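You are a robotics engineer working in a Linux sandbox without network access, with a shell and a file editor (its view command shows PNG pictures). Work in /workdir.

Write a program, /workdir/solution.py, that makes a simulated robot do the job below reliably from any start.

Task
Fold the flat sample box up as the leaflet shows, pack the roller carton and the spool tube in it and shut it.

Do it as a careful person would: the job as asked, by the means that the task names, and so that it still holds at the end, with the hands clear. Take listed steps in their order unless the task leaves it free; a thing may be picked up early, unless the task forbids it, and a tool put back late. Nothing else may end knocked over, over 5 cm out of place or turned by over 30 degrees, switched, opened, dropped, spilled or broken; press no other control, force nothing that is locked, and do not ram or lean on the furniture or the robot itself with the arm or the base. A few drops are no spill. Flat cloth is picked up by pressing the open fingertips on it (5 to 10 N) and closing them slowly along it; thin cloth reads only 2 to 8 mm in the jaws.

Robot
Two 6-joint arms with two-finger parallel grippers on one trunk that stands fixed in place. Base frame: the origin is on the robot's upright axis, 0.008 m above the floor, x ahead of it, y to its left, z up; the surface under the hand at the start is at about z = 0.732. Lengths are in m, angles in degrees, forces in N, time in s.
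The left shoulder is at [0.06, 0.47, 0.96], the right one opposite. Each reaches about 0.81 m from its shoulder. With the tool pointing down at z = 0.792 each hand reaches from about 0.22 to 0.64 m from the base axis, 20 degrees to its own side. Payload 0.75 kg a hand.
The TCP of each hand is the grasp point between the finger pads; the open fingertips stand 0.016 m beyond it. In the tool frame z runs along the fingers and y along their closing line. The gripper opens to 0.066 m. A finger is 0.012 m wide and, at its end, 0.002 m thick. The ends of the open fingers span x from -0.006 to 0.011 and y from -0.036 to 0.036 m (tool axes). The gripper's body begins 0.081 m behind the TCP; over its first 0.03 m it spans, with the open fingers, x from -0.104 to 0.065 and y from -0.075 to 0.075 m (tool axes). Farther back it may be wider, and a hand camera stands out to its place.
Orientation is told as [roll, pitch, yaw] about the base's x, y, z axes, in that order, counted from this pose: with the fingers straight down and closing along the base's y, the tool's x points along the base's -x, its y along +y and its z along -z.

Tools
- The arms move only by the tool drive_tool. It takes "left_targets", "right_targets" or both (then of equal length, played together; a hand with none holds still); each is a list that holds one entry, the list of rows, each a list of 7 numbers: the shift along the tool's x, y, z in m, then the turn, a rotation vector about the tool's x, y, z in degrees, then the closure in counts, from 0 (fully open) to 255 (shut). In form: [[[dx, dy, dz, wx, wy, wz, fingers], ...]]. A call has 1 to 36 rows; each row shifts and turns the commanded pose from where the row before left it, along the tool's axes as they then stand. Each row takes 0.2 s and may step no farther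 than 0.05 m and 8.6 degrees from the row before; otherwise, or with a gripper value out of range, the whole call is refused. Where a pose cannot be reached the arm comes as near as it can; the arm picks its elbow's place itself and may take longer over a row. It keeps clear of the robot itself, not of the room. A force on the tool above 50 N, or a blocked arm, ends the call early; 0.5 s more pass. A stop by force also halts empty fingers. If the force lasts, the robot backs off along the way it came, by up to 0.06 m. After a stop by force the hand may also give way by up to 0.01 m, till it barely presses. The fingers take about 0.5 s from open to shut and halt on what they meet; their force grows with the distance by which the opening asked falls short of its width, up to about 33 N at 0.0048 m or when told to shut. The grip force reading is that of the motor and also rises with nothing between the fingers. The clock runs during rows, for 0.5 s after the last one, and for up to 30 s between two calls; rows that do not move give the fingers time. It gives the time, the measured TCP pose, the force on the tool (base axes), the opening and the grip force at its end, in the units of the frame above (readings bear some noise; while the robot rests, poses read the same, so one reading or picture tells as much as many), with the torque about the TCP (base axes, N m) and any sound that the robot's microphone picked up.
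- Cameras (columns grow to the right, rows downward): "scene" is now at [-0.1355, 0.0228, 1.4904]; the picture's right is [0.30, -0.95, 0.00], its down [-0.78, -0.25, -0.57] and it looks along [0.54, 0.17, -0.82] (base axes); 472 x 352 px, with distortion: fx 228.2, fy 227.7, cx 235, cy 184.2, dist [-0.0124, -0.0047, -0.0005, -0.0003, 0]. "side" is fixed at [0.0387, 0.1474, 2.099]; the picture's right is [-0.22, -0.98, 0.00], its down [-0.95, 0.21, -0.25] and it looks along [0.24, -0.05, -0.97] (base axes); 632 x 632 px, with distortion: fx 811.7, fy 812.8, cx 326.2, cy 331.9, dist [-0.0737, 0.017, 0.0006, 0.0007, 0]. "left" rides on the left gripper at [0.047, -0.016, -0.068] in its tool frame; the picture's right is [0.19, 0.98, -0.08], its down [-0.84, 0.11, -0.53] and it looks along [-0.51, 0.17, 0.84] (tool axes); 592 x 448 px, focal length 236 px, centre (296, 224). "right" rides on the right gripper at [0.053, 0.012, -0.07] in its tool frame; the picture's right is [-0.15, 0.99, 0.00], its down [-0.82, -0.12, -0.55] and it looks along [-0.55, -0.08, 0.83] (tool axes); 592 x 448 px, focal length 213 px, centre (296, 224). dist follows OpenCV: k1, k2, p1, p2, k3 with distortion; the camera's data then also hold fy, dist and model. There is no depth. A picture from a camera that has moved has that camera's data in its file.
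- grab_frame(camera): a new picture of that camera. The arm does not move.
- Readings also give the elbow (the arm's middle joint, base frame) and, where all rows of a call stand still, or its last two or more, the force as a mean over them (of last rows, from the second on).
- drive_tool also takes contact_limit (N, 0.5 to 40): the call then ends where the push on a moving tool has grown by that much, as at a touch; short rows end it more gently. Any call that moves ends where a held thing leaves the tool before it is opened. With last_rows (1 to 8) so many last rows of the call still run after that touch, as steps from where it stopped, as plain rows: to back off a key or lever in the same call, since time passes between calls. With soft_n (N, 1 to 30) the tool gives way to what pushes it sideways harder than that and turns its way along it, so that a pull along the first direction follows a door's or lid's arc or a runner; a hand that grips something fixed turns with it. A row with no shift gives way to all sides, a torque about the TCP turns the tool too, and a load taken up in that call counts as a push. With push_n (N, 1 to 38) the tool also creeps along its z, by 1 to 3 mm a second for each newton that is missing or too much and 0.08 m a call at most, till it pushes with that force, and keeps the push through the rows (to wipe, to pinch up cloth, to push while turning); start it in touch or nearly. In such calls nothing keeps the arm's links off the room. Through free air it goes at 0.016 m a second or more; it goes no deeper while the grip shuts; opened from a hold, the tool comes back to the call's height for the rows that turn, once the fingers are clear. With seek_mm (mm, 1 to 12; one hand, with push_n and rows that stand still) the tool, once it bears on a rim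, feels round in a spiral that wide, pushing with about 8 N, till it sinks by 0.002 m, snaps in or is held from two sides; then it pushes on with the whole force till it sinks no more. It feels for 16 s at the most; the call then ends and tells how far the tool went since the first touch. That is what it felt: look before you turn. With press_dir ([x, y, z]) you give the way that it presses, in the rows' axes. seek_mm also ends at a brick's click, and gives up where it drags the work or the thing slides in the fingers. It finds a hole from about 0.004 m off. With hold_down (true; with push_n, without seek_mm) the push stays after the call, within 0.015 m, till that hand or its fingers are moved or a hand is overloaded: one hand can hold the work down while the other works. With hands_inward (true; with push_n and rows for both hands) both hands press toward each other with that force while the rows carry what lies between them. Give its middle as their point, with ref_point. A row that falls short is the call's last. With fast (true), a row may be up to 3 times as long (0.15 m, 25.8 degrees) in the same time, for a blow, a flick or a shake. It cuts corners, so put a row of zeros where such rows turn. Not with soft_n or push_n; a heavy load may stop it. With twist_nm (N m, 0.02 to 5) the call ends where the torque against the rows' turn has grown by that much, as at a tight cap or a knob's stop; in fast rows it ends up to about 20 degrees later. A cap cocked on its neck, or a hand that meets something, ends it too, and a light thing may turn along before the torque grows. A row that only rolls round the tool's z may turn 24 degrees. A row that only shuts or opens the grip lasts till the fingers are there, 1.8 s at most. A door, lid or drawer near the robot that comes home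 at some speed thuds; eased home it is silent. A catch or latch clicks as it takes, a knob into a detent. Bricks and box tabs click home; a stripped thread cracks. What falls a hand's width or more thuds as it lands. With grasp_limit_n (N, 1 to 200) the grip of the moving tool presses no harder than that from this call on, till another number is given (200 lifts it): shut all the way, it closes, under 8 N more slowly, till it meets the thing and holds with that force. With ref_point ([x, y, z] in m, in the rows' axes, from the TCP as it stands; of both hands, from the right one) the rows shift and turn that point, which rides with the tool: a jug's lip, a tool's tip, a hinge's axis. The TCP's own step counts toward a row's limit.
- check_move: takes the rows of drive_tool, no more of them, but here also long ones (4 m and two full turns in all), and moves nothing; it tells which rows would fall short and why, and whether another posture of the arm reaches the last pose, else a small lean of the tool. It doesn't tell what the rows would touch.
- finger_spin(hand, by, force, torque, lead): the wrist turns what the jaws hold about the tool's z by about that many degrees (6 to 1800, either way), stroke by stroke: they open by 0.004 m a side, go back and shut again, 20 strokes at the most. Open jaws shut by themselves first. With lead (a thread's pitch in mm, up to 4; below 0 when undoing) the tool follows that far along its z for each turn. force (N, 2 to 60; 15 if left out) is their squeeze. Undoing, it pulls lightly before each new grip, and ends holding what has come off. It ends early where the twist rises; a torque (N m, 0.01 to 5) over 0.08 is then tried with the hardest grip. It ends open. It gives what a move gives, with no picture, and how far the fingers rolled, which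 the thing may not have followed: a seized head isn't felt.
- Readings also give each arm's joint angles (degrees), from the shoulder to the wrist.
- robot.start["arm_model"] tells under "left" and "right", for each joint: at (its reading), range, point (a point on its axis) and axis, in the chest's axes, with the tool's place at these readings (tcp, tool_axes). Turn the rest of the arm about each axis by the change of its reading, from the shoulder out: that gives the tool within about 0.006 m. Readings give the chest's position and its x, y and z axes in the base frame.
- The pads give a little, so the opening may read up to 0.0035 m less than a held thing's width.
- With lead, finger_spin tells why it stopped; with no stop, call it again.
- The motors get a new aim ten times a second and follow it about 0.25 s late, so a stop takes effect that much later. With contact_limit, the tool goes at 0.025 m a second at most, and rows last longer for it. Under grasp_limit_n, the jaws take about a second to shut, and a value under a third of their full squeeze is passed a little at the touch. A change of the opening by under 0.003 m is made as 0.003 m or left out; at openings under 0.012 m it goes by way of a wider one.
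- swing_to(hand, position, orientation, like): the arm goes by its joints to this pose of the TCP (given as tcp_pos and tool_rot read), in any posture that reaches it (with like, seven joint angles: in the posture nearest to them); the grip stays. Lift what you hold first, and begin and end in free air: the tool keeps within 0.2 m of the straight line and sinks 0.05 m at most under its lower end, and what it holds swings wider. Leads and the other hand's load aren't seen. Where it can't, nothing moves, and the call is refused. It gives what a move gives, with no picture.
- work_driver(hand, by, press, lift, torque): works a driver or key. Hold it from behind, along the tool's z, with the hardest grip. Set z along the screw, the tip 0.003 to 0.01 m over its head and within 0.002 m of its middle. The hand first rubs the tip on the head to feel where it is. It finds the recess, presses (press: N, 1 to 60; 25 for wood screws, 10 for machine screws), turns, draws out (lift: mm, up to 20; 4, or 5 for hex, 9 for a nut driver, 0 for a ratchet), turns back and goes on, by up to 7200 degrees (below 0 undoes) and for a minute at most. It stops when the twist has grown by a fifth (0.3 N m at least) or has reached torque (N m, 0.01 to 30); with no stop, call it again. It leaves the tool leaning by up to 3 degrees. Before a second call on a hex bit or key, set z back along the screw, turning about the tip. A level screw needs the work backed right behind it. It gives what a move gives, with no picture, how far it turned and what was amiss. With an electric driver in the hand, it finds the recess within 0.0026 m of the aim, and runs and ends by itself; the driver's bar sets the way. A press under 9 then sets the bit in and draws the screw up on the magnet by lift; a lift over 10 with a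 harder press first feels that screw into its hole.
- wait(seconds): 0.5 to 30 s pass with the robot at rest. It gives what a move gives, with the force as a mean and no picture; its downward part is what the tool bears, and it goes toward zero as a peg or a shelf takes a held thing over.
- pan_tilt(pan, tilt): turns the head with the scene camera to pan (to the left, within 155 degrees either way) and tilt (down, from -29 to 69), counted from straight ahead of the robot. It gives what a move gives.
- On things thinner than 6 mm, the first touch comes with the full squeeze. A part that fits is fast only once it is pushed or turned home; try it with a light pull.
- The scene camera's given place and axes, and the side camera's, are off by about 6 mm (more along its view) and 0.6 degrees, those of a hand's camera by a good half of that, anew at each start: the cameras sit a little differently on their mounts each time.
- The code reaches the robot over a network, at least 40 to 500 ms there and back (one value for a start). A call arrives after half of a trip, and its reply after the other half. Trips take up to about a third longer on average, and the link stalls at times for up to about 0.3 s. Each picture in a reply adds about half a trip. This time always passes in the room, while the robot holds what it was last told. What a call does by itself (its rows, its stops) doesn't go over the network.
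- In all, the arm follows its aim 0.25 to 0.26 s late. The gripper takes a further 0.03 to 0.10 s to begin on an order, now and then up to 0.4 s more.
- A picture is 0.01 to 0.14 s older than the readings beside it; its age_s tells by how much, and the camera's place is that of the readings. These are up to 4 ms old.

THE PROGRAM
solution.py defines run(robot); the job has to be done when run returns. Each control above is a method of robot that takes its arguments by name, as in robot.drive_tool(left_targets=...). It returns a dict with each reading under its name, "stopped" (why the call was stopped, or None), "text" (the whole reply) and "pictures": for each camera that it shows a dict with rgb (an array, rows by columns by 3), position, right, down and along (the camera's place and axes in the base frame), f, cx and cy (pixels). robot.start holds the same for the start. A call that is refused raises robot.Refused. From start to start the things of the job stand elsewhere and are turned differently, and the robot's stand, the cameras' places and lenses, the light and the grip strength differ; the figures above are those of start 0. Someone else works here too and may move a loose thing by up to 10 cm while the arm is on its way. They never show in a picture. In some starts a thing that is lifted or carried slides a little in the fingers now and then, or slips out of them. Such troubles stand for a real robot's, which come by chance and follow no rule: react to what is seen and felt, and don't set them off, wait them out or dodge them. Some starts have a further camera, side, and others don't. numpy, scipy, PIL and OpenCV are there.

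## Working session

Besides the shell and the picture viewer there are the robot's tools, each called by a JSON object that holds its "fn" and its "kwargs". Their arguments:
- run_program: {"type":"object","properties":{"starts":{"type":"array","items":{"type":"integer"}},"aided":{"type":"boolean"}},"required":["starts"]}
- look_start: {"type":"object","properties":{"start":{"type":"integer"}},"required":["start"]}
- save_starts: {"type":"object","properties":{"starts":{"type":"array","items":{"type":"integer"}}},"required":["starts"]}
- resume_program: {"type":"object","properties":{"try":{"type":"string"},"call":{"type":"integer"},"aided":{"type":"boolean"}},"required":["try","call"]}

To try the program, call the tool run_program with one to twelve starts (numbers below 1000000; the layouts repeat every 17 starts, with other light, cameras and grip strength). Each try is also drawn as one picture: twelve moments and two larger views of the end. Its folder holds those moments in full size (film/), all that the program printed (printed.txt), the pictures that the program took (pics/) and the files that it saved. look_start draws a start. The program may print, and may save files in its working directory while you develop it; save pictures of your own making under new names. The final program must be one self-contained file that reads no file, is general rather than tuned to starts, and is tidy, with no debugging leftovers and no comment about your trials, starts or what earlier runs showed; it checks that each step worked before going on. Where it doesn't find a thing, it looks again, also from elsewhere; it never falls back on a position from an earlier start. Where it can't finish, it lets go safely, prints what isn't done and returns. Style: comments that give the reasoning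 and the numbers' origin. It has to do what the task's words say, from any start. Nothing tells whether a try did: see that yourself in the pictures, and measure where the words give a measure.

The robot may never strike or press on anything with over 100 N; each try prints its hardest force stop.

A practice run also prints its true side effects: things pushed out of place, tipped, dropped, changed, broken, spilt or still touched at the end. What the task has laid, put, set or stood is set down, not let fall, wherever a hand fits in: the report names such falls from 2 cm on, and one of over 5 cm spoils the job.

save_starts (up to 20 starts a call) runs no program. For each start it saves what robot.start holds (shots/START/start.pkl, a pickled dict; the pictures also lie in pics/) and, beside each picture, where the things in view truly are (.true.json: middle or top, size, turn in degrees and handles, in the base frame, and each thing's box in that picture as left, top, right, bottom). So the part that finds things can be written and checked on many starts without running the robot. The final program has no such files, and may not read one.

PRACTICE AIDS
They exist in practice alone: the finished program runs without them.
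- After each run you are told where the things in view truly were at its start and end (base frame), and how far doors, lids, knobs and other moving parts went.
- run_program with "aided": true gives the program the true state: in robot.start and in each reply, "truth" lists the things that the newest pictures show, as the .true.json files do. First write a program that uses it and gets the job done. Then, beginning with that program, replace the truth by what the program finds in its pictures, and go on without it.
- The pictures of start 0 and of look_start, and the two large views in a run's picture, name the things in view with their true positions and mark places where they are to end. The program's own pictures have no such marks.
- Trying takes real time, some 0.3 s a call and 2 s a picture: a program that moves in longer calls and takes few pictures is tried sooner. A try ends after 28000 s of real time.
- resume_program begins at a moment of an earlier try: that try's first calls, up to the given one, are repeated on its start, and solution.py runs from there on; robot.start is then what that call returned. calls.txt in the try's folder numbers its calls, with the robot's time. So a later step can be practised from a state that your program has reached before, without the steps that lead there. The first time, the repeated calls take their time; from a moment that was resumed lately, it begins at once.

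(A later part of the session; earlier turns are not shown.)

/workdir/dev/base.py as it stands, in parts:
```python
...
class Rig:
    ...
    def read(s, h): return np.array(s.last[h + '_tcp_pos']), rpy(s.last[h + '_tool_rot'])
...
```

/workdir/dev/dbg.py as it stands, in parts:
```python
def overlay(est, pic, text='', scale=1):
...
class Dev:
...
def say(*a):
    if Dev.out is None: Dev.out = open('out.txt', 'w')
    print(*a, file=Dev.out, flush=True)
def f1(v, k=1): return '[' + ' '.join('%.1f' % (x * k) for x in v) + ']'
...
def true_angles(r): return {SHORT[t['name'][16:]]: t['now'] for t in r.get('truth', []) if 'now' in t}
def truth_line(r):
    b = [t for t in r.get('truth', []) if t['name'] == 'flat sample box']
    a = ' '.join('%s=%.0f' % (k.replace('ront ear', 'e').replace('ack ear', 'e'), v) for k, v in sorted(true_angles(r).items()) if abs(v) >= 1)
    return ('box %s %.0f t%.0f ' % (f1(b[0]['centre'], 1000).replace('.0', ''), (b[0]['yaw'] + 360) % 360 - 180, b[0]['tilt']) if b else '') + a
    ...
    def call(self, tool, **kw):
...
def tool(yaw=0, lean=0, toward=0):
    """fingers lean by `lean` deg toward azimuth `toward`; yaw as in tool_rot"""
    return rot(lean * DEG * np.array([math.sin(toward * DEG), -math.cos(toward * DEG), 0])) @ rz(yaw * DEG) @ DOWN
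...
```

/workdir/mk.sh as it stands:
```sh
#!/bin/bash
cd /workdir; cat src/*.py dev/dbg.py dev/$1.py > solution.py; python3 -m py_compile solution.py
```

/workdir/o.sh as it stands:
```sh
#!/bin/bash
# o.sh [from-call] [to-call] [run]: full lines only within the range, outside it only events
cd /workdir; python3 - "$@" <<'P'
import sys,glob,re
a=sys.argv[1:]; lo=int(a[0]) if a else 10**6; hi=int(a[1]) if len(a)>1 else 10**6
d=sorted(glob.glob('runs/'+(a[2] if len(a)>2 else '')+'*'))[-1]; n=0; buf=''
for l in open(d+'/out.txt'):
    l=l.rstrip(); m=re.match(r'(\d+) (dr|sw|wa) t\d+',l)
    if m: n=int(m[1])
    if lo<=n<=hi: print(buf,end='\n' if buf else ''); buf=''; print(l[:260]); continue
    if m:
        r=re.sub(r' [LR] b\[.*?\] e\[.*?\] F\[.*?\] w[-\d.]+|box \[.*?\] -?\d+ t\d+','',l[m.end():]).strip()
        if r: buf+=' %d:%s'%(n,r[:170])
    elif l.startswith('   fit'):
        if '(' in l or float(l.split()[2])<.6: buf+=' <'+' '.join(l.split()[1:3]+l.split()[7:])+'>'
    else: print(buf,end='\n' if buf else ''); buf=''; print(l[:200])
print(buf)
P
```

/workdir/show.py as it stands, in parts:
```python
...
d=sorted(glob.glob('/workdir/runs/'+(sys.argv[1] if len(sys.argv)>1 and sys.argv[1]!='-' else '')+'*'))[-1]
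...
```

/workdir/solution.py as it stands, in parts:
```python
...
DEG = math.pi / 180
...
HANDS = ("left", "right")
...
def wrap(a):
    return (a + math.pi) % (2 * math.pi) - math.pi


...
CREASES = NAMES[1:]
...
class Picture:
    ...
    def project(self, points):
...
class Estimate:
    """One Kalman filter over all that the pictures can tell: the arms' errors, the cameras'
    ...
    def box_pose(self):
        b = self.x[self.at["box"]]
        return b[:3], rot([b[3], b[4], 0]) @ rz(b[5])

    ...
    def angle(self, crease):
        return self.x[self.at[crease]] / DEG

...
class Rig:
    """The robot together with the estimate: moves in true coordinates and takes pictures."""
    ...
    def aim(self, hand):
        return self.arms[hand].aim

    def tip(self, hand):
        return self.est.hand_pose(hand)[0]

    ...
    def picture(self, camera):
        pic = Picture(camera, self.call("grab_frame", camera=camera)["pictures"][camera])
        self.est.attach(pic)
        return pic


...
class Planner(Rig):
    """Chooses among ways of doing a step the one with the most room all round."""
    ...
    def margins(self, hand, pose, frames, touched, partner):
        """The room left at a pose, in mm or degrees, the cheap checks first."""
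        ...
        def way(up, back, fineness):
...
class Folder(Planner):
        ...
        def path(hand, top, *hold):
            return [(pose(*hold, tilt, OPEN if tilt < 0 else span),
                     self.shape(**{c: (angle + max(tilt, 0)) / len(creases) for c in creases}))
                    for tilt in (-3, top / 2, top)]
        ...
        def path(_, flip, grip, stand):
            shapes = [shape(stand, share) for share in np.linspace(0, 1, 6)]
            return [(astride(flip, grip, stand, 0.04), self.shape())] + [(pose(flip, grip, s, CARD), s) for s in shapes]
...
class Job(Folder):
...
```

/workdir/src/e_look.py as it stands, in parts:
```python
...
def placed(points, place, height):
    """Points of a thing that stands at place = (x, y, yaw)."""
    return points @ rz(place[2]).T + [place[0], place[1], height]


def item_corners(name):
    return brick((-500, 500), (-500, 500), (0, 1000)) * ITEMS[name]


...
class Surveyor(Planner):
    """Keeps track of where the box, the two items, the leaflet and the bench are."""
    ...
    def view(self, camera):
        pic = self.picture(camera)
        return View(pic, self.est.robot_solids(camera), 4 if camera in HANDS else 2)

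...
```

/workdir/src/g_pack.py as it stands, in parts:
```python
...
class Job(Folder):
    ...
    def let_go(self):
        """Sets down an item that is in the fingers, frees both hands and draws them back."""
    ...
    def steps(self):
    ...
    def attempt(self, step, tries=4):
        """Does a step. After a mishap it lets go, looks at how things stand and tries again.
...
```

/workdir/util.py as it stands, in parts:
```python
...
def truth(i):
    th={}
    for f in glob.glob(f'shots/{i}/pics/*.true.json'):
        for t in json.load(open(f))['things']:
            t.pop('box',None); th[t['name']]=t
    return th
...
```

```bash
cd /workdir && cat src/g_pack.py dev/dbg.py
```

```text
# ---------------------------------------------------------------- packing and shutting

def outside(frames, panel, x, y):
    """A point (mm, as on the flat blank) of a panel's outer face, and the way out from it."""
    R, t = frames[panel]
    return t + R @ [x * MM, y * MM, -CARD / 2], -R[:, 2]


def spanning(first, second, flip, roll):
    """The pose with one fingertip on each of two faces. The fingers point as far down as they
    can, and are then rolled about the line between their tips."""
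    closing = unit(second[0] - first[0])
    along = rot(roll * DEG * closing) @ unit(closing * closing[2] - EZ)
    # A finger's end is 10 mm wide, so one corner touches before its middle does.
    a, b = (p + n * 5 * MM * abs(n @ np.cross(closing, along)) for p, n in (first, second))
    closing = unit(b - a)
    axes = aimed(along - closing * (along @ closing), flip * closing)
    return Pose((a + b) / 2 - 3.4 * MM * axes[:, 0], axes, np.linalg.norm(b - a))


def clearance(edges, points):
    """How far the nearest of each set of points stays outside a convex outline."""
    return (points[..., :2] @ edges[:, :2].T + edges[:, 2]).max(-1).min(-1)


class Job(Folder):

    def carry(self, name, goals, height, lift):
        """Takes an item across its width and sets it down at the best of these places."""
        width = ITEMS[name][1]

        def pose(flip, lean, tilt, along, place, level, opening=min(width + 0.024, OPEN)):
            above = 6 + 5 * abs(math.sin(lean * DEG)) + opening / MM / 3 * abs(math.sin(tilt * DEG))
            return on_panel((rz(place[2]), np.array([*place[:2], level])), (along, 0, above),
                            rx(tilt * DEG) @ ry(lean * DEG) @ aimed(-EZ, flip * EY), opening)

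        def path(grip, goal):
            ends = pose(*grip, *self.items[name]), pose(*grip, goal, height, width + 0.01)
            return [ends[0], *(ends[0].toward(ends[1], k).but(lift * EZ) for k in np.linspace(0, 1, 4)), ends[1]]

        def awkward(flip, lean, tilt, along):
            return abs(lean) / 200 + abs(tilt) * width + abs(along) / 100
        for _ in range(4):
            frames, planned = self.est.frames(), self.items[name][0]
            grips = sorted((self.risk(h, [(pose(*g, *self.items[name]), frames)], (name, "bottom"), None, 2.5) + awkward(*g), h, g)
                           for h in HANDS for g in itertools.product(FLIPS, range(-45, 46, 15), (0, -12, 12, -22, 22), (0, -22, 22)))
            ways = [(h, g, k, turn) for cost, h, g in grips[:30] if cost < 2.5 for k in range(len(goals)) for turn in (0, math.pi)]
            hand, grip, k, turn = self.choose(
                "carry the " + name, ways, lambda _, g, k, turn: [(p, frames) for p in path(g, goals[k] + [0, 0, turn])],
                (name, "bottom"), dislike=lambda _, g, k, turn: awkward(*g) + k / 40)
            self.take_turn(hand)
            self.travel(hand, pose(*grip, *self.items[name]).but(-0.09 * pose(*grip, *self.items[name]).axes[:, 2]))
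            if self.still_there(name, hand, planned):
                self.move(0.06, rest=2, **{hand: pose(*grip, *self.items[name]).but(0.028 * EZ)})
                if self.still_there(name, hand, planned):
                    break
        else:
            raise Stuck("the " + name + " is not where it was")
        first, *rest = path(grip, goals[k] + [0, 0, turn])
        self.move(0.04, rest=1, **{hand: [first.but(0.024 * EZ), first]})
        # Light card, so a light grip: 8 N carries it with a wide margin.
        self.move(0.05, rest=8, grasp_limit_n=8, **{hand: first.but(opening=SHUT)})
        try:
            for leg, speed in ((rest[:1], 0.05), (rest[1:-1], 0.1), (rest[-1:], 0.05)):
                if abs(self.est.opening[hand] - width) > 0.007:
                    raise Stuck("the " + name + " is not in the fingers")
                self.move(speed, rest=1, go_on=0, **{hand: [p.but(opening=SHUT) for p in leg]})
        finally:
            self.put_item(name, np.array([*self.tip(hand)[:2], goals[k][2]]))
        self.withdraw(hand, lift + 0.01, width + 0.01)

    def still_there(self, name, hand, planned):
        """Looks at an item from close by; if it has gone, seeks it."""
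        if not self.find_item(name, self.view(hand)):
            self.park(hand)
            self.locate(name)
            return False
        change = self.items[name][0] - planned
        change[2] = wrap(2 * change[2]) / 2
        self.put_item(name, planned + change)
        return (abs(change) < [0.02, 0.02, 15 * DEG]).all()

    def make_room(self):
        """Moves the items out of the way that the blank will take, and then brings that near."""
        self.choose_station()
        places = [self.place(), self.station(NEAR), self.station(FAR)]
        zone = ConvexHull(np.vstack([placed(EDGE_POINT, p, 0) for p in places])[:, :2]).equations
        spots = np.mgrid[0.26:0.7:0.02, -0.1:0.6:0.02, 0:math.pi:30 * DEG].reshape(3, -1).T
        for name, second in itertools.permutations(ITEMS):
            edge, place = rim(item_corners(name)[[0, 2, 6, 4]], 6, 0)[0], self.items[name][0]
            if clearance(zone, placed(edge, place, 0)) > 0.025:
                continue
            points = np.array([placed(edge, spot, self.bench()) for spot in spots])
            beside = ConvexHull(placed(item_corners(second), *self.items[second])[:, :2]).equations
            reach = np.linalg.norm(spots[:, :2] - SHOULDER["left"][:2], axis=1)
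            room = np.min([clearance(zone, points), clearance(beside, points), -self.off_bench(points).max(1),
                           points[..., 0].min(1) - 0.2, 0.68 - reach, reach - 0.2,
                           [from_solid(self.obstacles["leaflet"], p).min() - 0.04 for p in points]], 0)
            cost = 10 * np.maximum(0.05 - room, 0) + np.linalg.norm(spots[:, :2] - place[:2], axis=1) + np.maximum(reach - 0.55, 0)
            self.carry(name, spots[np.argsort(cost)[:24]], self.bench(), 0.032)
            self.locate(name)
        self.calibrate("right", [(0.32, 15, 0), (0.24, 30, 60)])
        self.bring(self.station(NEAR))
        for hand, s in (("right", 1), ("left", -1)):
            self.calibrate(hand, [(0.2, 30, 90 * s), (0.21, 45, -30 * s), (0.21, 15, 150 * s), (0.2, 0, -30 * s)])

    def pack(self, name, y):
        """Lays an item across the box, clear of where the wings and the flap will come down."""
        def packed():
            middle, axes = self.est.box_pose()
            corners = (placed(item_corners(name), *self.items[name]) - middle) @ axes
            return (abs(corners[:, :2] - [0, -2 * MM]) < [0.073, 0.059]).all() and abs(corners[:, 1].mean() - y * MM) < 0.014
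        for _ in range(3):
            middle, axes = self.est.box_pose()
            if not packed():
                self.carry(name, [np.array([*(middle + y * MM * axes[:, 1])[:2], self.place()[2]])], self.bench() + CARD, 0.064)
            self.inspect(self.busy, 0)
            if not self.find_item(name, self.view(self.busy)):
                self.locate(name)
            if packed():
                return
        raise Stuck("the " + name + " does not lie flat in the box")

    def on_wing(self, s, flip, roll, back, lid, wing, squeeze=0):
        """One fingertip on the lid and the other on a wing, near its free edge."""
        frames = self.shape(back=back, lid=lid, **{"wing+": wing, "wing-": wing})
        pose = spanning(outside(frames, "lid", s * (56 - wing / 4), -222),
                        outside(frames, "wing+" if s > 0 else "wing-", s * 111, -222), flip, s * roll)
        return pose.but(push=frames["bottom"][0] @ [-s * squeeze, 0, 0] + 2.5 * frames["lid"][0][:, 2]), frames

    def tuck_wings(self):
        """The wings meet the sides when the lid is at 44 degrees, and pass inside them only
        while both are pushed past square. The two hands' pushes cancel, so the box stays put."""
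        self.take_turn("left")
        _, hold = self.take_side("side-", ["left"], {"back": 90, "lid": 44}, None, (20,), 38)
        self.slide("left", self.station(MIDWAY, -18))
        self.move(0.05, left=hold(90).but(push=press(15)))

        def rise(flip, last_roll):
            back, lid = self.est.angle("back"), self.est.angle("lid")
            stages = [(back, lid)] + [(max(b, back), max(l, lid)) for b, l in ((60, 12), (75, 15), (88, 18), (90, 32), (90, 44))]
            return [self.on_wing(1, flip, np.interp(b + l, (45, 90, 134), (72, 58, last_roll)), b, l, 45) for b, l in stages]
        touched = ("lid", "wing+", "wing-")
        _, *far = self.choose("raise the lid", itertools.product(["right"], FLIPS, (35, 45)),
                              lambda _, *way: rise(*way) + [self.on_wing(1, *way, 90, 62, 100)], touched)
        start = rise(*far)[0][0]
        self.travel("right", start.but(-0.025 * start.axes[:, 2]), touched)
        self.look(*HANDS)
        path = [pose for pose, _ in rise(*far)]
        self.est.expect("back", 90, 2)
        self.est.expect("lid", 42, 3)
        self.move(0.05, right=path)
        self.withdraw("left", 0.07, 0.024)
        _, *near = self.choose("reach the near wing", itertools.product(["left"], FLIPS, (5, -5, 15)),
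                               lambda _, *way: [self.on_wing(-1, *way, 90, *s) for s in ((43, 45), (34, 100), (62, 100))],
                               touched, self.on_wing(1, *far, 90, 62, 100)[0])
        start = self.on_wing(-1, *near, 90, 43, 45)[0]
        self.travel("left", start.but(-0.04 * start.axes[:, 2]))
        self.look(*HANDS)

        def together(*stages):
            self.move(0.03, rest=1, right=[self.on_wing(1, *far, 90, *s)[0] for s in stages],
                      left=[self.on_wing(-1, *near, 90, *s)[0] for s in stages])
        together((43, 45), (39, 65, 1), (34, 85, 4), (34, 103, 6), (46, 103, 6), (56, 103, 6))
        if min(self.tip(hand)[2] - self.aim(hand).tip[2] for hand in HANDS) > 0.007:
            raise Stuck("a wing sits on a side")
        together((62, 98, 5), (62, 70))
        for crease, angle in (("lid", 62), ("wing+", 87), ("wing-", 87)):
            self.est.expect(crease, angle, 3)
        self.withdraw("left")

    def tuck_flap(self):
        """One finger lowers the lid while the other holds the flap past square. The right hand
        takes that push from behind the back wall."""
        def shape(lid, flap):
            return self.shape(back=90, lid=lid, flap=flap)

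        def on_flap(flip, roll, lid, flap, squeeze=0, depth=26):
            frames = shape(lid, flap)
            pose = spanning(outside(frames, "lid", 0, -215), outside(frames, "flap", 0, -260.3 - depth), flip, roll)
            return pose.but(push=frames["bottom"][0] @ [0, -squeeze, -3 - 3 * (lid > 70)])

        def on_top(flip, roll, lid, newtons):
            """The second finger comes down on the front wall, so the lid ends flush with that."""
            frames = shape(lid, 90)
            return spanning(outside(frames, "lid", 0, -235), outside(frames, "lid", 0, -268), flip, roll).but(push=press(newtons))

        def behind(flip, roll, newtons=0):
            frames = self.shape(back=90)
            return spanning(outside(frames, "back", -28, -108), outside(frames, "back", 28, -108),
                            flip, roll).but(push=newtons * frames["bottom"][0][:, 1])
        lid = self.est.angle("lid")
        _, *way = self.choose("tuck the flap in", itertools.product(["left"], FLIPS, (0, -15, 15, -30, 30)),
                              lambda _, *way: [(on_flap(*way, *s), shape(*s)) for s in ((lid, 50), (77, 103))], NAMES,
                              self.aim("right"), lambda _, flip, roll: abs(roll) / 200)
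        self.travel("left", on_flap(*way, lid, 50).but(0.03 * EZ))
        self.look("left")
        self.require(back=80, lid=54)
        lid = max(self.est.angle("lid"), 62)
        self.move(0.04, left=on_flap(*way, lid, 50))
        self.withdraw("right")
        _, *prop = self.choose("back the box", itertools.product(["right"], FLIPS, (50, 40, 60)),
                               lambda _, *prop: [(behind(*prop), self.shape(back=90))], NAMES, self.aim("left"))
        self.travel("right", behind(*prop).but(-0.03 * behind(*prop).axes[:, 2]))
        self.look(*HANDS)
        self.move(0.04, right=behind(*prop))
        stages = [(lid, 80, 4), (lid + 1, 103, 7), (70, 103, 7), (77, 101, 7)]
        self.move(0.03, left=[on_flap(*way, *s) for s in stages], right=[behind(*prop, s[2] + 3) for s in stages])
        self.move(0.03, left=[on_flap(*way, 79, 70, 0, 12), on_flap(*way, 80, 0, 0, 12)], right=behind(*prop, 2))
        self.move(0.03, rest=25, left=[on_top(*way, *s) for s in ((82, 4), (86, 6), (90, 8), (90, 16))],
                  right=[behind(*prop, newtons) for newtons in (2, 3, 5, 10)])
        self.est.expect("lid", 90, 6)
        self.est.expect("flap", 87, 6)
        self.withdraw("right")
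        self.withdraw("left")

    def shut(self):
        for name in ITEMS:
            self.obstacles.pop(name, None)       # they lie below the rim, and go where the box goes
        if self.est.angle("back") < 75 or self.est.angle("lid") < 54:
            self.tuck_wings()
        self.tuck_flap()
        self.take_turn("left")
        self.inspect("left", 40)
        self.require(back=82, lid=84, flap=76)

    def let_go(self):
        """Sets down an item that is in the fingers, frees both hands and draws them back."""
        for hand in HANDS:
            pose = Pose(*self.est.hand_pose(hand), self.aim(hand).opening)
            if np.linalg.norm(pose.tip - PARKED[hand].tip) < 0.03:
                continue
            if pose.opening == SHUT and any(np.linalg.norm(pose.tip[:2] - place[:2]) < 0.02 for place, _ in self.items.values()):
                with contextlib.suppress(Stuck):
                    self.move(0.03, contact_limit=8, **{hand: pose.but((self.bench() + 0.009 - pose.tip[2]) * EZ)})
            with contextlib.suppress(Stuck):
                self.withdraw(hand, 0.07, min(self.est.opening[hand] + 0.024, OPEN))
            self.swing(hand, self.aim(hand).but(max(self.bench() + 0.16 - self.aim(hand).tip[2], 0.02) * EZ))
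            self.swing(hand, PARKED[hand])
        for crease in CREASES:
            if self.est.angle(crease) > 5:
                self.est.expect(crease, self.est.angle(crease), 8)

    def steps(self):
        return [("find the things on the bench", self.survey),
                ("bring the blank within both hands' reach", self.make_room),
                ("fold up the far side", lambda: self.raise_side("side+", NEAR, FAR)),
                ("fold up the near side", lambda: self.raise_side("side-", FAR, MIDWAY)),
                ("fold in the back ears", lambda: self.fold_ears("back")),
                ("fold in the front ears", lambda: self.fold_ears("front")),
                ("fold up the front wall", self.raise_front),
                ("roll the front wall over into its slots", self.lock_front),
                ("fold up the back wall", self.raise_back),
                ("fold in the wings and the flap", self.fold_wings),
                ("pack the spool tube", lambda: self.pack("spool tube", -38)),
                ("pack the roller carton", lambda: self.pack("roller carton", 13)),
                ("shut the lid", self.shut)]

    def attempt(self, step, tries=4):
        """Does a step. After a mishap it lets go, looks at how things stand and tries again.
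        Gives the last mishap if the step is still not done."""
        mishap = None
        for _ in range(tries):
            try:
                if mishap and self.bench_edges is not None:
                    self.inspect(self.busy)
                return step()
            except (Stuck, self.robot.Refused) as why:
                mishap = str(why)
                with contextlib.suppress(self.robot.Refused):
                    self.let_go()
        return mishap


def run(robot):
    job = Job(robot)
    steps = job.steps()
    for number, (_, step) in enumerate(steps):
        if mishap := job.attempt(step):
            print(f"Stopped: {mishap}. Not done: {'; '.join(name for name, _ in steps[number:])}.")
            return
    job.let_go()
    print("The box is folded, packed and shut.")


def overlay(est, pic, text='', scale=1):
    im = np.clip(255 * (pic.rgb[..., ::-1] / 255) ** 0.75, 0, 255).astype(np.uint8).copy()
    which, agree, on_card = getattr(est, 'agreed', (np.zeros(0, int), [], []))
    uv = pic.project(est.outline(pic, est.frames(), which)[0])
    if pic.camera not in HANDS:
        c = pic.project(est.box_pose()[0] + [0, 0, .03]); r = 0.3 * pic.focal[0] / np.linalg.norm(pic.eye - est.box_pose()[0]); k = 296 / r
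        im = cv2.warpAffine(im, np.array([[k, 0, 296 - k * c[0]], [0, k, 224 - k * c[1]]]), (592, 448), flags=cv2.INTER_CUBIC); uv = (uv - c) * k + [296, 224]
    for q, a, c in zip(uv, agree, on_card):
        cv2.circle(im, tuple(np.round(q * 4).astype(int)), 4, ((255, 255, 0) if c else (0, 255, 0)) if a else ((255, 0, 255) if c else (0, 0, 255)), -1, cv2.LINE_AA, 2)
    if pic.camera in HANDS: im = im[::-1, ::-1].copy()
    cv2.putText(im, text, (4, 18), 0, 0.6, (0, 255, 255), 2)
    return im


import pickle, os, sys, traceback
class Dev:
    log = []; calls = 0; out = None; n = 0; keys = None
def say(*a):
    if Dev.out is None: Dev.out = open('out.txt', 'w')
    print(*a, file=Dev.out, flush=True)
def f1(v, k=1): return '[' + ' '.join('%.1f' % (x * k) for x in v) + ']'
SHORT = {'left side': 'side+', 'right side': 'side-', 'left front ear': 'front ear+', 'right front ear': 'front ear-', 'left back ear': 'back ear+', 'right back ear': 'back ear-', 'front wall': 'front', 'wall top': 'top', 'inner wall': 'inner', 'back wall': 'back', 'lid': 'lid', 'lid flap': 'flap', 'left lid wing': 'wing+', 'right lid wing': 'wing-'}
def true_angles(r): return {SHORT[t['name'][16:]]: t['now'] for t in r.get('truth', []) if 'now' in t}
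def truth_line(r):
    b = [t for t in r.get('truth', []) if t['name'] == 'flat sample box']
    a = ' '.join('%s=%.0f' % (k.replace('ront ear', 'e').replace('ack ear', 'e'), v) for k, v in sorted(true_angles(r).items()) if abs(v) >= 1)
    return ('box %s %.0f t%.0f ' % (f1(b[0]['centre'], 1000).replace('.0', ''), (b[0]['yaw'] + 360) % 360 - 180, b[0]['tilt']) if b else '') + a
if 'Rig' in globals():
    _call = Rig.call
    def call(self, tool, **kw):
        r = _call(self, tool, **kw); Dev.calls += 1
        Dev.log.append((Dev.calls, tool, {h: (a.command.copy(), a.wanted.copy(), a.way.copy()) for h, a in self.arms.items()}, r, pickle.dumps(self.est.__dict__) if tool == 'grab_frame' else None))
        if tool in ('drive_tool', 'swing_to', 'wait'):
            s = '%d %s t%.0f' % (Dev.calls, tool[:2], r['t'])
            for h in HANDS:
                if h + '_targets' in kw or kw.get('hand') == h:
                    o, R = self.est.box_pose()
                    s += ' %s b%s e%s F%s w%.1f' % (h[0].upper(), f1((self.tip(h) - o) @ R, 1000), f1((self.tip(h) - self.aim(h).tip) @ R, 1000), f1(r.get(h + '_mean force', r[h + '_force']) @ R), r[h + '_gripper_width'] * 1000)
            ex = {k: v for k, v in r.items() if v and not k.startswith(('left_', 'right_', 'left joints', 'right joints', 'chest', 'head')) and k not in ('t', 'text', 'truth', 'pictures') and not k.startswith('stopped in')}
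            tl = truth_line(r)
            ta = {k: round(v) for k, v in true_angles(r).items()}; old = Dev.keys or ('', {}); bx = tl[:tl.find(' ', tl.find(' t') + 1)] if tl.startswith('box') else ''
            ch = ' '.join('%s=%d' % (k.replace('ront ear', 'e').replace('ack ear', 'e'), v) for k, v in sorted(ta.items()) if abs(v - old[1].get(k, 0)) >= 2)
            say(s, bx if bx != old[0] else '', ch, ex or ''); Dev.keys = (bx, {**old[1], **{k: v for k, v in ta.items() if abs(v - old[1].get(k, 0)) >= 2}}); Dev.truth = {**getattr(Dev, 'truth', {}), **true_angles(r)}
        return r
    Rig.call = call
    _fit = Estimate.fit
    def fit(self, pic, *a, **k):
        f = _fit(self, pic, *a, **k)
        if Dev.calls:
            b = self.x[self.at['box']]
            say('   fit', pic.camera, '%.2f' % f[0], f1(b[:3], 1000), '%.1f' % (b[5] / DEG), ' '.join('%s=%.0f(%.0f)' % (c.replace('ront ear', 'e').replace('ack ear', 'e'), self.angle(c), v) for c, v in sorted(getattr(Dev, 'truth', {}).items()) if abs(self.angle(c) - v) > 3))
            cv2.imwrite('o%03d_%s.jpg' % (Dev.calls, pic.camera), overlay(self, pic, '%d %s' % (Dev.calls, pic.camera)))
        return f
    Estimate.fit = fit
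def pack(o):
    if type(o).__name__ in CLASSES: return ('@', type(o).__name__, pack({k: v for k, v in o.__dict__.items() if k != 'robot'}))
    if isinstance(o, dict): return {k: pack(v) for k, v in o.items()}
    if isinstance(o, list): return [pack(v) for v in o]
    return o
def unpack(o):
    if isinstance(o, tuple) and len(o) == 3 and isinstance(o[0], str) and o[0] == '@':
        x = object.__new__(globals()[o[1]]); x.__dict__.update(unpack(o[2])); return x
    if isinstance(o, dict): return {k: unpack(v) for k, v in o.items()}
    if isinstance(o, list): return [unpack(v) for v in o]
    return o
CLASSES = ('Rig', 'Arm', 'Pose', 'Estimate', 'Item', 'Bench')
def key_of(r): return '%s_%s' % ('_'.join('%.3f' % v for v in r['left_tcp_pos'] + r['right_tcp_pos']), r['t'])
def checkpoint(rig, name):
    r = rig.call('wait', seconds=0.5)
    os.makedirs('/workdir/ck', exist_ok=True)
    pickle.dump((np.array(r['left_tcp_pos'] + r['right_tcp_pos'] + [r['t'] / 1000]), Dev.calls, name, pack(rig)), open('/workdir/ck/%s_%d.pkl' % (os.path.basename(os.getcwd()), Dev.calls), 'wb'))
    say('CHECKPOINT', name, os.path.basename(os.getcwd()), Dev.calls)
def restore(robot):
    import glob
    r = robot.start
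    if r['t'] == 0: return Rig(robot), None
    k = np.array(r['left_tcp_pos'] + r['right_tcp_pos'] + [r['t'] / 1000])
    best = min((pickle.load(open(f, 'rb')) for f in sorted(glob.glob('/workdir/ck/*.pkl'))[::-1]), key=lambda c: np.linalg.norm(c[0] - k))
    rig = unpack(best[3]); rig.robot = robot; Dev.calls = best[1]; say('restored', best[1], best[2], np.linalg.norm(best[0] - k))
    return rig, best[2]
def snap(rig, *cams):
    for c in cams:
        pic = rig.picture(c); rig.est.agreed = (np.zeros(0, int), [], [])
        cv2.imwrite('o%03d_%s.jpg' % (Dev.calls, c), overlay(rig.est, pic, '%d %s' % (Dev.calls, c)))
def run(robot):
    rig, at = restore(robot)
    try: experiment(rig, at)
    except Exception as e: say(traceback.format_exc()[-60 if type(e).__name__ == "Stuck" else -900:]); print("EXC")
    finally: pickle.dump(Dev.log, open('log.pkl', 'wb'))
def tool(yaw=0, lean=0, toward=0):
    """fingers lean by `lean` deg toward azimuth `toward`; yaw as in tool_rot"""
    return rot(lean * DEG * np.array([math.sin(toward * DEG), -math.cos(toward * DEG), 0])) @ rz(yaw * DEG) @ DOWN
def park(h): return Pose([0.33, 0.36 if h == 'left' else -0.36, 0.95], tool())
def calibrate(rig):
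    est = rig.est
    b = [t for t in rig.robot.start['truth'] if t['name'] == 'flat sample box'][0]
    est.x[est.at['box']] = [*b['centre'], 0, 0, wrap((b['yaw'] - 180) * DEG)]
    for h in HANDS: rig.swing(h, park(h))
    est.fit(rig.picture('scene')); est.fit(rig.picture('side'))
    for h, s in (('right', -1), ('left', 1)):
        done = False
        for p, R in (([0.38, 0.05 * s, 0.93], tool(-30 * s)), ([0.43, 0.0, 0.83], tool(-80 * s, 25, -70 * s)), ([0.40, 0.0, 0.84], tool(20 * s, 45, -60 * s)), ([0.42, 0.1 * s, 0.86], tool(-120 * s, 20, -90 * s)), ([0.33, 0.02 * s, 0.85], tool(30 * s, 0))):
            rig.move(0.15, rest=2, **{h: Pose(p, R)}); pic = rig.picture(h)
            if not done: done = est.fit_fingers(pic); say('fingers', done, f1(est.x[est.at[h]][:3], 1000))
            est.fit(pic)
        say('mount', f1(est.x[est.at[h]][:3], 1000))
        rig.move(0.2, **{h: park(h)})
def at_box(rig, p, R, opening=None, finger=0, push=(0, 0, 0)):
    o, B = rig.est.box_pose(); R = B @ R
    return Pose(o + B @ (np.array(p) * MM) - R @ [3.4 * MM, finger * (opening or 0) / 2, 0], R, opening, B @ np.array(push, float))
def look(rig, *cams):
    for c in cams: rig.est.fit(rig.picture(c))
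def sync(rig, *cams):
    """dev: take crease angles and rough box pose from the truth, then refine by pictures"""
    est = rig.est
    for k, v in true_angles(rig.reply).items(): est.expect(k, v, 2)
    b = [t for t in rig.reply['truth'] if t['name'] == 'flat sample box']
    if b:
        i = est.at['box']; est.x[i[:2]] = np.array(b[0]['centre'][:2]) - [.002, .001]; est.x[i[5]] = wrap((b[0]['yaw'] - 180) * DEG)
    est.loosen_box(); look(rig, *cams)
if 'Folder' in globals():
    def _look(self, *cams): sync(self, *cams)
    if not hasattr(Folder, 'look'): Folder.look = _look
    Arm.lost = False; Folder.busy = 'left'; Folder.obstacles = {}
    _choose = Planner.choose
    def choose(self, what, options, path_of, touched=(), partner=None, dislike=None, limit=2.5):
        import time; t0 = time.process_time(); options = list(options)
        try: o = _choose(self, what, options, path_of, touched, partner, dislike, limit); bad = None
        except Stuck as e: o = _choose(self, what, options, path_of, touched, partner, dislike, 1e12); bad = e
        m = {}
        for p, f in path_of(*o):
            for n, v in self.margins(o[0], p, f, touched, partner): m[n] = min(m.get(n, 99), v)
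        low = {n: round(v) for n, v in m.items() if v < 20}
        if not what.startswith('move the') or min(m.values()) < 5: say('  plan', what, tuple(x if isinstance(x, (str, tuple, dict, type(None))) else round(float(x), 3) for x in o), low, '%.1fs' % (time.process_time() - t0))
        if bad: raise bad
        return o
    Planner.choose = choose
    CLASSES += ('Folder', 'Job')
    _restore = restore
    def restore(robot):
        cls = globals().get('Job', Folder)
        if robot.start['t'] == 0: return cls(robot), None
        rig, at = _restore(robot); rig.__class__ = cls
        return rig, at
```

```bash
cd /workdir && cp dev/dbg.py dev/dbg_old.py && df -h . | tail -1 && du -sh runs ck && python3 - <<'P'
s=open('dev/dbg.py').read()
head=s[:s.index("if 'Rig' in globals():")]
new=head+'''def short(k): return k.replace('ront ear', 'e').replace('ack ear', 'e')
_call = Rig.call
def dev_call(self, tool, **kw):
    try: r = _call(self, tool, **kw)
    except self.robot.Refused as e:
        Dev.calls += Dev.count_refused; say('REFUSED', tool, str(e)[:200]); raise
    Dev.calls += 1
    Dev.log.append((Dev.calls, tool, {h: (a.command.copy(), a.wanted.copy(), a.way.copy()) for h, a in self.arms.items()}, r, pickle.dumps(dev_pack(self)) if tool == 'grab_frame' else None))
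    Dev.truth = {**Dev.truth, **true_angles(r)}
    for t in r.get('truth', []):
        if 'centre' in t: Dev.things[t['name']] = t
    if tool in ('drive_tool', 'swing_to', 'wait'):
        s = '%d %s t%.0f' % (Dev.calls, tool[:2], r['t'])
        for h in HANDS:
            if h + '_targets' in kw or kw.get('hand') == h:
                o, R = self.est.box_pose()
                s += ' %s b%s e%s F%s w%.1f' % (h[0].upper(), f1((self.tip(h) - o) @ R, 1000), f1((self.tip(h) - self.aim(h).tip) @ R, 1000), f1(r.get(h + '_mean force', r[h + '_force']) @ R), r[h + '_gripper_width'] * 1000)
        ex = {k: v for k, v in r.items() if v and not k.startswith(('left_', 'right_', 'left joints', 'right joints', 'chest', 'head')) and k not in ('t', 'text', 'truth', 'pictures') and not k.startswith('stopped in')}
        tl = truth_line(r)
        ta = {k: round(v) for k, v in true_angles(r).items()}; old = Dev.keys or ('', {}); bx = tl[:tl.find(' ', tl.find(' t') + 1)] if tl.startswith('box') else ''
        ch = ' '.join('%s=%d' % (short(k), v) for k, v in sorted(ta.items()) if abs(v - old[1].get(k, 0)) >= 3)
        num = lambda b: np.array([float(x) for x in re.findall(r'-?\\d+', b)])
        if bx and old[0] and (abs(num(bx) - num(old[0])) < [3, 3, 2, 2, 2]).all(): bx = old[0]
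        say(s, bx if bx != old[0] else '', ch, ex or ''); Dev.keys = (bx or old[0], {**old[1], **{k: v for k, v in ta.items() if abs(v - old[1].get(k, 0)) >= 3}})
    return r
Rig.call = dev_call; Dev.truth = {}; Dev.things = {}; Dev.count_refused = 0
_fit = Estimate.fit
def dev_fit(self, pic):
    self.agreed = (np.zeros(0, int), [], [])
    f = _fit(self, pic)
    if Dev.calls:
        b = self.x[self.at['box']]; t = Dev.things.get('flat sample box')
        say('   fit', pic.camera, '%.2f' % f[0], f1(b[:3] - (t['centre'] if t else 0), 1000), '%.1f' % (wrap(b[5] - ((t['yaw'] - 180) * DEG if t else 0)) / DEG),
            ' '.join('%s=%.0f(%.0f)' % (short(c), self.angle(c), v) for c, v in sorted(Dev.truth.items()) if abs(self.angle(c) - v) > 4) if t else
            '| ' + ' '.join('%s=%.0f' % (short(c), self.angle(c)) for c in CREASES if abs(self.angle(c)) > 4))
        cv2.imwrite('o%03d_%s.jpg' % (pic.number, pic.camera), overlay(self, pic, '%d %s %.2f' % (pic.number, pic.camera, f[0])))
    return f
Estimate.fit = dev_fit
_picture = Rig.picture
def dev_picture(self, camera):
    pic = _picture(self, camera); pic.number = Dev.calls
    return pic
Rig.picture = dev_picture
_find_item = Surveyor.find_item
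def dev_find_item(self, name, view):
    self.last = (0, 0); ok = _find_item(self, name, view); t = Dev.things.get(name); p = self.items.get(name, [np.zeros(3)])[0]
    say('  item', Dev.calls, name[:5], view.pic.camera, ok, '%.2f %.2f' % self.last, f1(p[:2] - (t['centre'][:2] if t else 0), 1000), '%.0f' % (wrap(2 * (p[2] - (t['yaw'] * DEG if t else 0))) / 2 / DEG))
    pic = view.pic; im = np.clip(255 * (pic.rgb[..., ::-1] / 255) ** 0.75, 0, 255).astype(np.uint8).copy()
    if name in self.items: cv2.polylines(im, [cv2.convexHull(np.int32(pic.project(placed(item_corners(name), *self.items[name])).clip(-3000, 3000)))], True, (0, 255, 0) if ok else (0, 0, 255))
    im = cv2.resize(im[::-1, ::-1] if pic.camera in HANDS else im, (592, 448)); cv2.putText(im, '%d %s' % (pic.number, name), (4, 18), 0, 0.6, (0, 255, 255), 2)
    cv2.imwrite('o%03d_%s.jpg' % (pic.number, pic.camera), im)
    return ok
Surveyor.find_item = dev_find_item
CLASSES = ('Arm', 'Pose', 'Estimate', 'Job')
def dev_pack(o):
    if type(o).__name__ in CLASSES: return ('@', type(o).__name__, dev_pack({k: v for k, v in o.__dict__.items() if k != 'robot'}))
    if isinstance(o, dict): return {k: dev_pack(v) for k, v in o.items()}
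    if isinstance(o, list): return [dev_pack(v) for v in o]
    return o
def dev_unpack(o):
    if isinstance(o, tuple) and len(o) == 3 and isinstance(o[0], str) and o[0] == '@':
        x = object.__new__(globals()[o[1]]); x.__dict__.update(dev_unpack(o[2])); return x
    if isinstance(o, dict): return {k: dev_unpack(v) for k, v in o.items()}
    if isinstance(o, list): return [dev_unpack(v) for v in o]
    return o
def checkpoint(rig, name):
    r = rig.call('wait', seconds=0.5)
    pickle.dump((np.array(r['left_tcp_pos'] + r['right_tcp_pos'] + [r['t'] / 1000]), Dev.calls, name, dev_pack(rig), Dev.truth, Dev.things), open('/workdir/ck/%s_%d.pkl' % (os.path.basename(os.getcwd()), Dev.calls), 'wb'))
    say('CHECKPOINT', name, os.path.basename(os.getcwd()), Dev.calls, 't%.0f' % r['t'])
def restore(robot):
    import glob
    r = robot.start
    if r['t'] == 0: return Job(robot), 0
    k = np.array(r['left_tcp_pos'] + r['right_tcp_pos'] + [r['t'] / 1000])
    best = min((pickle.load(open(f, 'rb')) for f in sorted(glob.glob('/workdir/ck/*_%s_*.pkl' % os.path.basename(os.getcwd()).split('_')[1]))[::-1]), key=lambda c: np.linalg.norm(c[0] - k))
    rig = dev_unpack(best[3]); rig.robot = robot; Dev.calls = best[1]; Dev.truth, Dev.things = best[4:]; say('restored', best[1], best[2], '%.4f' % np.linalg.norm(best[0] - k))
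    return rig, best[2]
def snap(rig, *cams):
    for c in cams:
        pic = rig.picture(c); rig.est.agreed = (np.zeros(0, int), [], [])
        cv2.imwrite('o%03d_%s.jpg' % (Dev.calls, c), overlay(rig.est, pic, '%d %s' % (Dev.calls, c)))
_choose = Planner.choose
def dev_choose(self, what, options, path_of, touched=(), partner=None, dislike=None, limit=2.5):
    import time; t0 = time.process_time(); options = list(options)
    try: o = _choose(self, what, options, path_of, touched, partner, dislike, limit); bad = None
    except Stuck as e: o = _choose(self, what, options, path_of, touched, partner, dislike, 1e12); bad = e
    m = {}
    for p, f in path_of(*o):
        for n, v in self.margins(o[0], p, f, touched, partner): m[n] = min(m.get(n, 99), v)
    low = ' '.join('%s=%.0f' % nv for nv in m.items() if nv[1] < 15)
    if not what.startswith(('move the', 'look from')) or min(m.values()) < 5: say('  plan', what, *(x if isinstance(x, (str, tuple, dict, type(None))) else '%g' % round(float(x), 3) for x in o), '|', low, '%.0fs' % (time.process_time() - t0))
    if bad: raise bad
    return o
Planner.choose = dev_choose
_let_go = Job.let_go
def dev_let_go(self):
    e = sys.exc_info()
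    if e[1]: say('MISHAP', Dev.calls, str(e[1])[:150], '@', '>'.join(f.name for f in traceback.extract_tb(e[2])[1:] if not f.name.startswith(('dev_', '<'))))
    Dev.mishaps += bool(e[1])
    if Dev.mishaps > Dev.allowed: raise SystemError('mishap')
    _let_go(self)
Job.let_go = dev_let_go; Dev.mishaps = 0; Dev.allowed = 99; Dev.until = 99
def run(robot):
    job, at = restore(robot)
    try:
        for number, (name, step) in list(enumerate(job.steps()))[at:Dev.until]:
            say('STEP', number, name)
            mishap = job.attempt(step)
            if mishap: say('FAILED', mishap); print('FAILED', number); return
            checkpoint(job, number + 1)
        job.let_go(); say('DONE', Dev.mishaps); print('DONE')
    except Exception as e: say('EXC', traceback.format_exc()[-30 if isinstance(e, SystemError) else -700:]); print("EXC")
    finally: pickle.dump(Dev.log, open('log.pkl', 'wb'))
'''
open('dev/dbg.py','w').write(new)
open('dev/full.py','w').write('Dev.allowed = 0\n')
P
mkdir -p ck_old && mv ck/*.pkl ck_old/; ./mk.sh full; python3 -m pyflakes solution.py 2>&1 | head; cat show.py; python3 -c "import solution"
```

```text
/dev/vda        252G  2.2G   79G   3% /
571M	runs
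2.9M	ck
python3.13: No module named pyflakes
import sys,glob,cv2
from util import sheet
d=sorted(glob.glob('/workdir/runs/'+(sys.argv[1] if len(sys.argv)>1 and sys.argv[1]!='-' else '')+'*'))[-1]
fs=sorted(glob.glob(d+'/o*.jpg'))
if len(sys.argv)>2:
    sel=[]
    for a in sys.argv[2:]:
        lo,hi=(list(map(int,a.split('-')))*2)[:2]; sel+=[f for f in fs if lo<=int(f.split('/o')[-1].split('_')[0])<=hi]
    fs=sel
n=len(fs); print(d,n); sheet([cv2.imread(f) for f in fs],'/workdir/v/a.png',*((n,592) if n<3 else (2,592) if n==4 else (3,480) if n<=9 else (4,400)))
```

{"fn": "run_program", "kwargs": {"starts": [15], "aided": true}}

```text
start 15: the program ran to its end; ended at 40 s after 24 calls; force stops 0; side effects: none; picture: runs/031_start15/film.png
truly, at the start (base frame, m): flat sample box middle [0.48, 0.018, 0.751], turned -177.0 degrees; roller carton middle [0.578, 0.303, 0.759], turned -54.0 degrees; flat sample box inside top [0.48, 0.016, 0.752], turned -177.0 degrees; spool tube middle [0.332, 0.272, 0.76], turned -32.0 degrees; flat sample box right side middle [0.369, 0.012, 0.751], turned to 0.0 degrees (shut 90.0, open 0.0); flat sample box right back ear middle [0.375, -0.086, 0.751], turned to 0.0 degrees (shut 90.0, open 0.0); flat sample box right front ear middle [0.364, 0.112, 0.751], turned to -0.0 degrees (shut 90.0, open 0.0); flat sample box back wall middle [0.485, -0.081, 0.751], turned to -0.0 degrees (shut 90.0, open 0.0); flat sample box right lid wing middle [0.39, -0.182, 0.751], turned to 0.0 degrees (shut 90.0, open 0.0); flat sample box inner wall middle [0.472, 0.17, 0.751], turned to 0.0 degrees (shut 90.0, open 0.0); flat sample box front wall middle [0.475, 0.116, 0.751], turned to -0.0 degrees (shut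 90.0, open 0.0); flat sample box wall top middle [0.473, 0.143, 0.751], turned to -0.0 degrees (shut 90.0, open 0.0); flat sample box lid middle [0.49, -0.173, 0.751], turned to 0.0 degrees (shut 90.0, open 0.0); flat sample box left side middle [0.59, 0.023, 0.751], turned to 0.0 degrees (shut 90.0, open 0.0); flat sample box left back ear middle [0.595, -0.074, 0.751], turned to 0.0 degrees (shut 90.0, open 0.0); flat sample box left front ear middle [0.585, 0.123, 0.751], turned to -0.0 degrees (shut 90.0, open 0.0)
truly, at the end (base frame, m): flat sample box middle [0.48, 0.018, 0.751], turned -177.0 degrees; roller carton middle [0.578, 0.303, 0.759], turned -54.0 degrees; flat sample box inside top [0.48, 0.016, 0.752], turned -177.0 degrees; spool tube middle [0.332, 0.272, 0.76], turned -32.0 degrees; flat sample box back wall middle [0.485, -0.081, 0.751], turned to -0.0 degrees (shut 90.0, open 0.0); flat sample box right back ear middle [0.375, -0.086, 0.751], turned to 0.0 degrees (shut 90.0, open 0.0); flat sample box lid middle [0.49, -0.173, 0.751], turned to 0.0 degrees (shut 90.0, open 0.0); flat sample box right lid wing middle [0.39, -0.182, 0.751], turned to 0.0 degrees (shut 90.0, open 0.0); flat sample box right side middle [0.369, 0.012, 0.751], turned to 0.0 degrees (shut 90.0, open 0.0); flat sample box left back ear middle [0.595, -0.074, 0.751], turned to 0.0 degrees (shut 90.0, open 0.0); flat sample box left lid wing middle [0.59, -0.171, 0.751], turned to 0.0 degrees (shut 90.0, open 0.0); flat sample box left side middle [0.59, 0.023, 0.751], turned to 0.0 degrees (shut 90.0, open 0.0); flat sample box lid flap middle [0.494, -0.262, 0.751], turned to 0.0 degrees (shut 90.0, open 0.0); flat sample box front wall middle [0.475, 0.116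, 0.751], turned to -0.0 degrees (shut 90.0, open 0.0); flat sample box right front ear middle [0.364, 0.112, 0.751], turned to -0.0 degrees (shut 90.0, open 0.0); flat sample box wall top middle [0.473, 0.143, 0.751], turned to -0.0 degrees (shut 90.0, open 0.0)
truly, parts that move: flat sample box right side turns from 90 (shut) to 0 (open) degrees: 0 at the start, 0 to 0 on the way, 0 at the end; flat sample box right back ear turns from 90 (shut) to 0 (open) degrees: 0 at the start, 0 to 0 on the way, 0 at the end; flat sample box right front ear turns from 90 (shut) to 0 (open) degrees: -0 at the start, -0 to -0 on the way, -0 at the end; flat sample box back wall turns from 90 (shut) to 0 (open) degrees: -0 at the start, -0 to -0 on the way, -0 at the end; flat sample box right lid wing turns from 90 (shut) to 0 (open) degrees: 0 at the start, 0 to 0 on the way, 0 at the end; flat sample box inner wall turns from 90 (shut) to 0 (open) degrees: 0 at the start, 0 to 0 on the way, 0 at the end; flat sample box front wall turns from 90 (shut) to 0 (open) degrees: -0 at the start, -0 to -0 on the way, -0 at the end; flat sample box wall top turns from 90 (shut) to 0 (open) degrees: -0 at the start, -0 to -0 on the way, -0 at the end
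EXC
```

```bash
cd /workdir && ./o.sh
```

```text
STEP 0 find the things on the bench
  item 15 spool scene True 0.86 1.07 [-2.8 2.4] -1
  item 16 rolle scene True 0.79 1.06 [0.4 4.8] 9
CHECKPOINT 1 031_start15 17 t27
STEP 1 bring the blank within both hands' reach
EXC oints(frames, [n for n in NAMES if n not in touched])).min()
                          ~~~~~~~~~~~^^^^^^^^^^^^^^^^^^^^^^^^^^^^^^^^^^^^^^^^^^^^^^^^
  File "solution.py", line 814, in card_points
    return np.vstack([CARD_POINTS[n] @ frames[n][0].T + frames[n][1] for n in names])
           ~~~~~~~~~^^^^^^^^^^^^^^^^^^^^^^^^^^^^^^^^^^^^^^^^^^^^^^^^^^^^^^^^^^^^^^^^^
    return _nx.concatenate(arrs, 0, dtype=dtype, casting=casting)
           ~~~~~~~~~~~~~~~^^^^^^^^^^^^^^^^^^^^^^^^^^^^^^^^^^^^^^^
ValueError: need at least one array to concatenate
```

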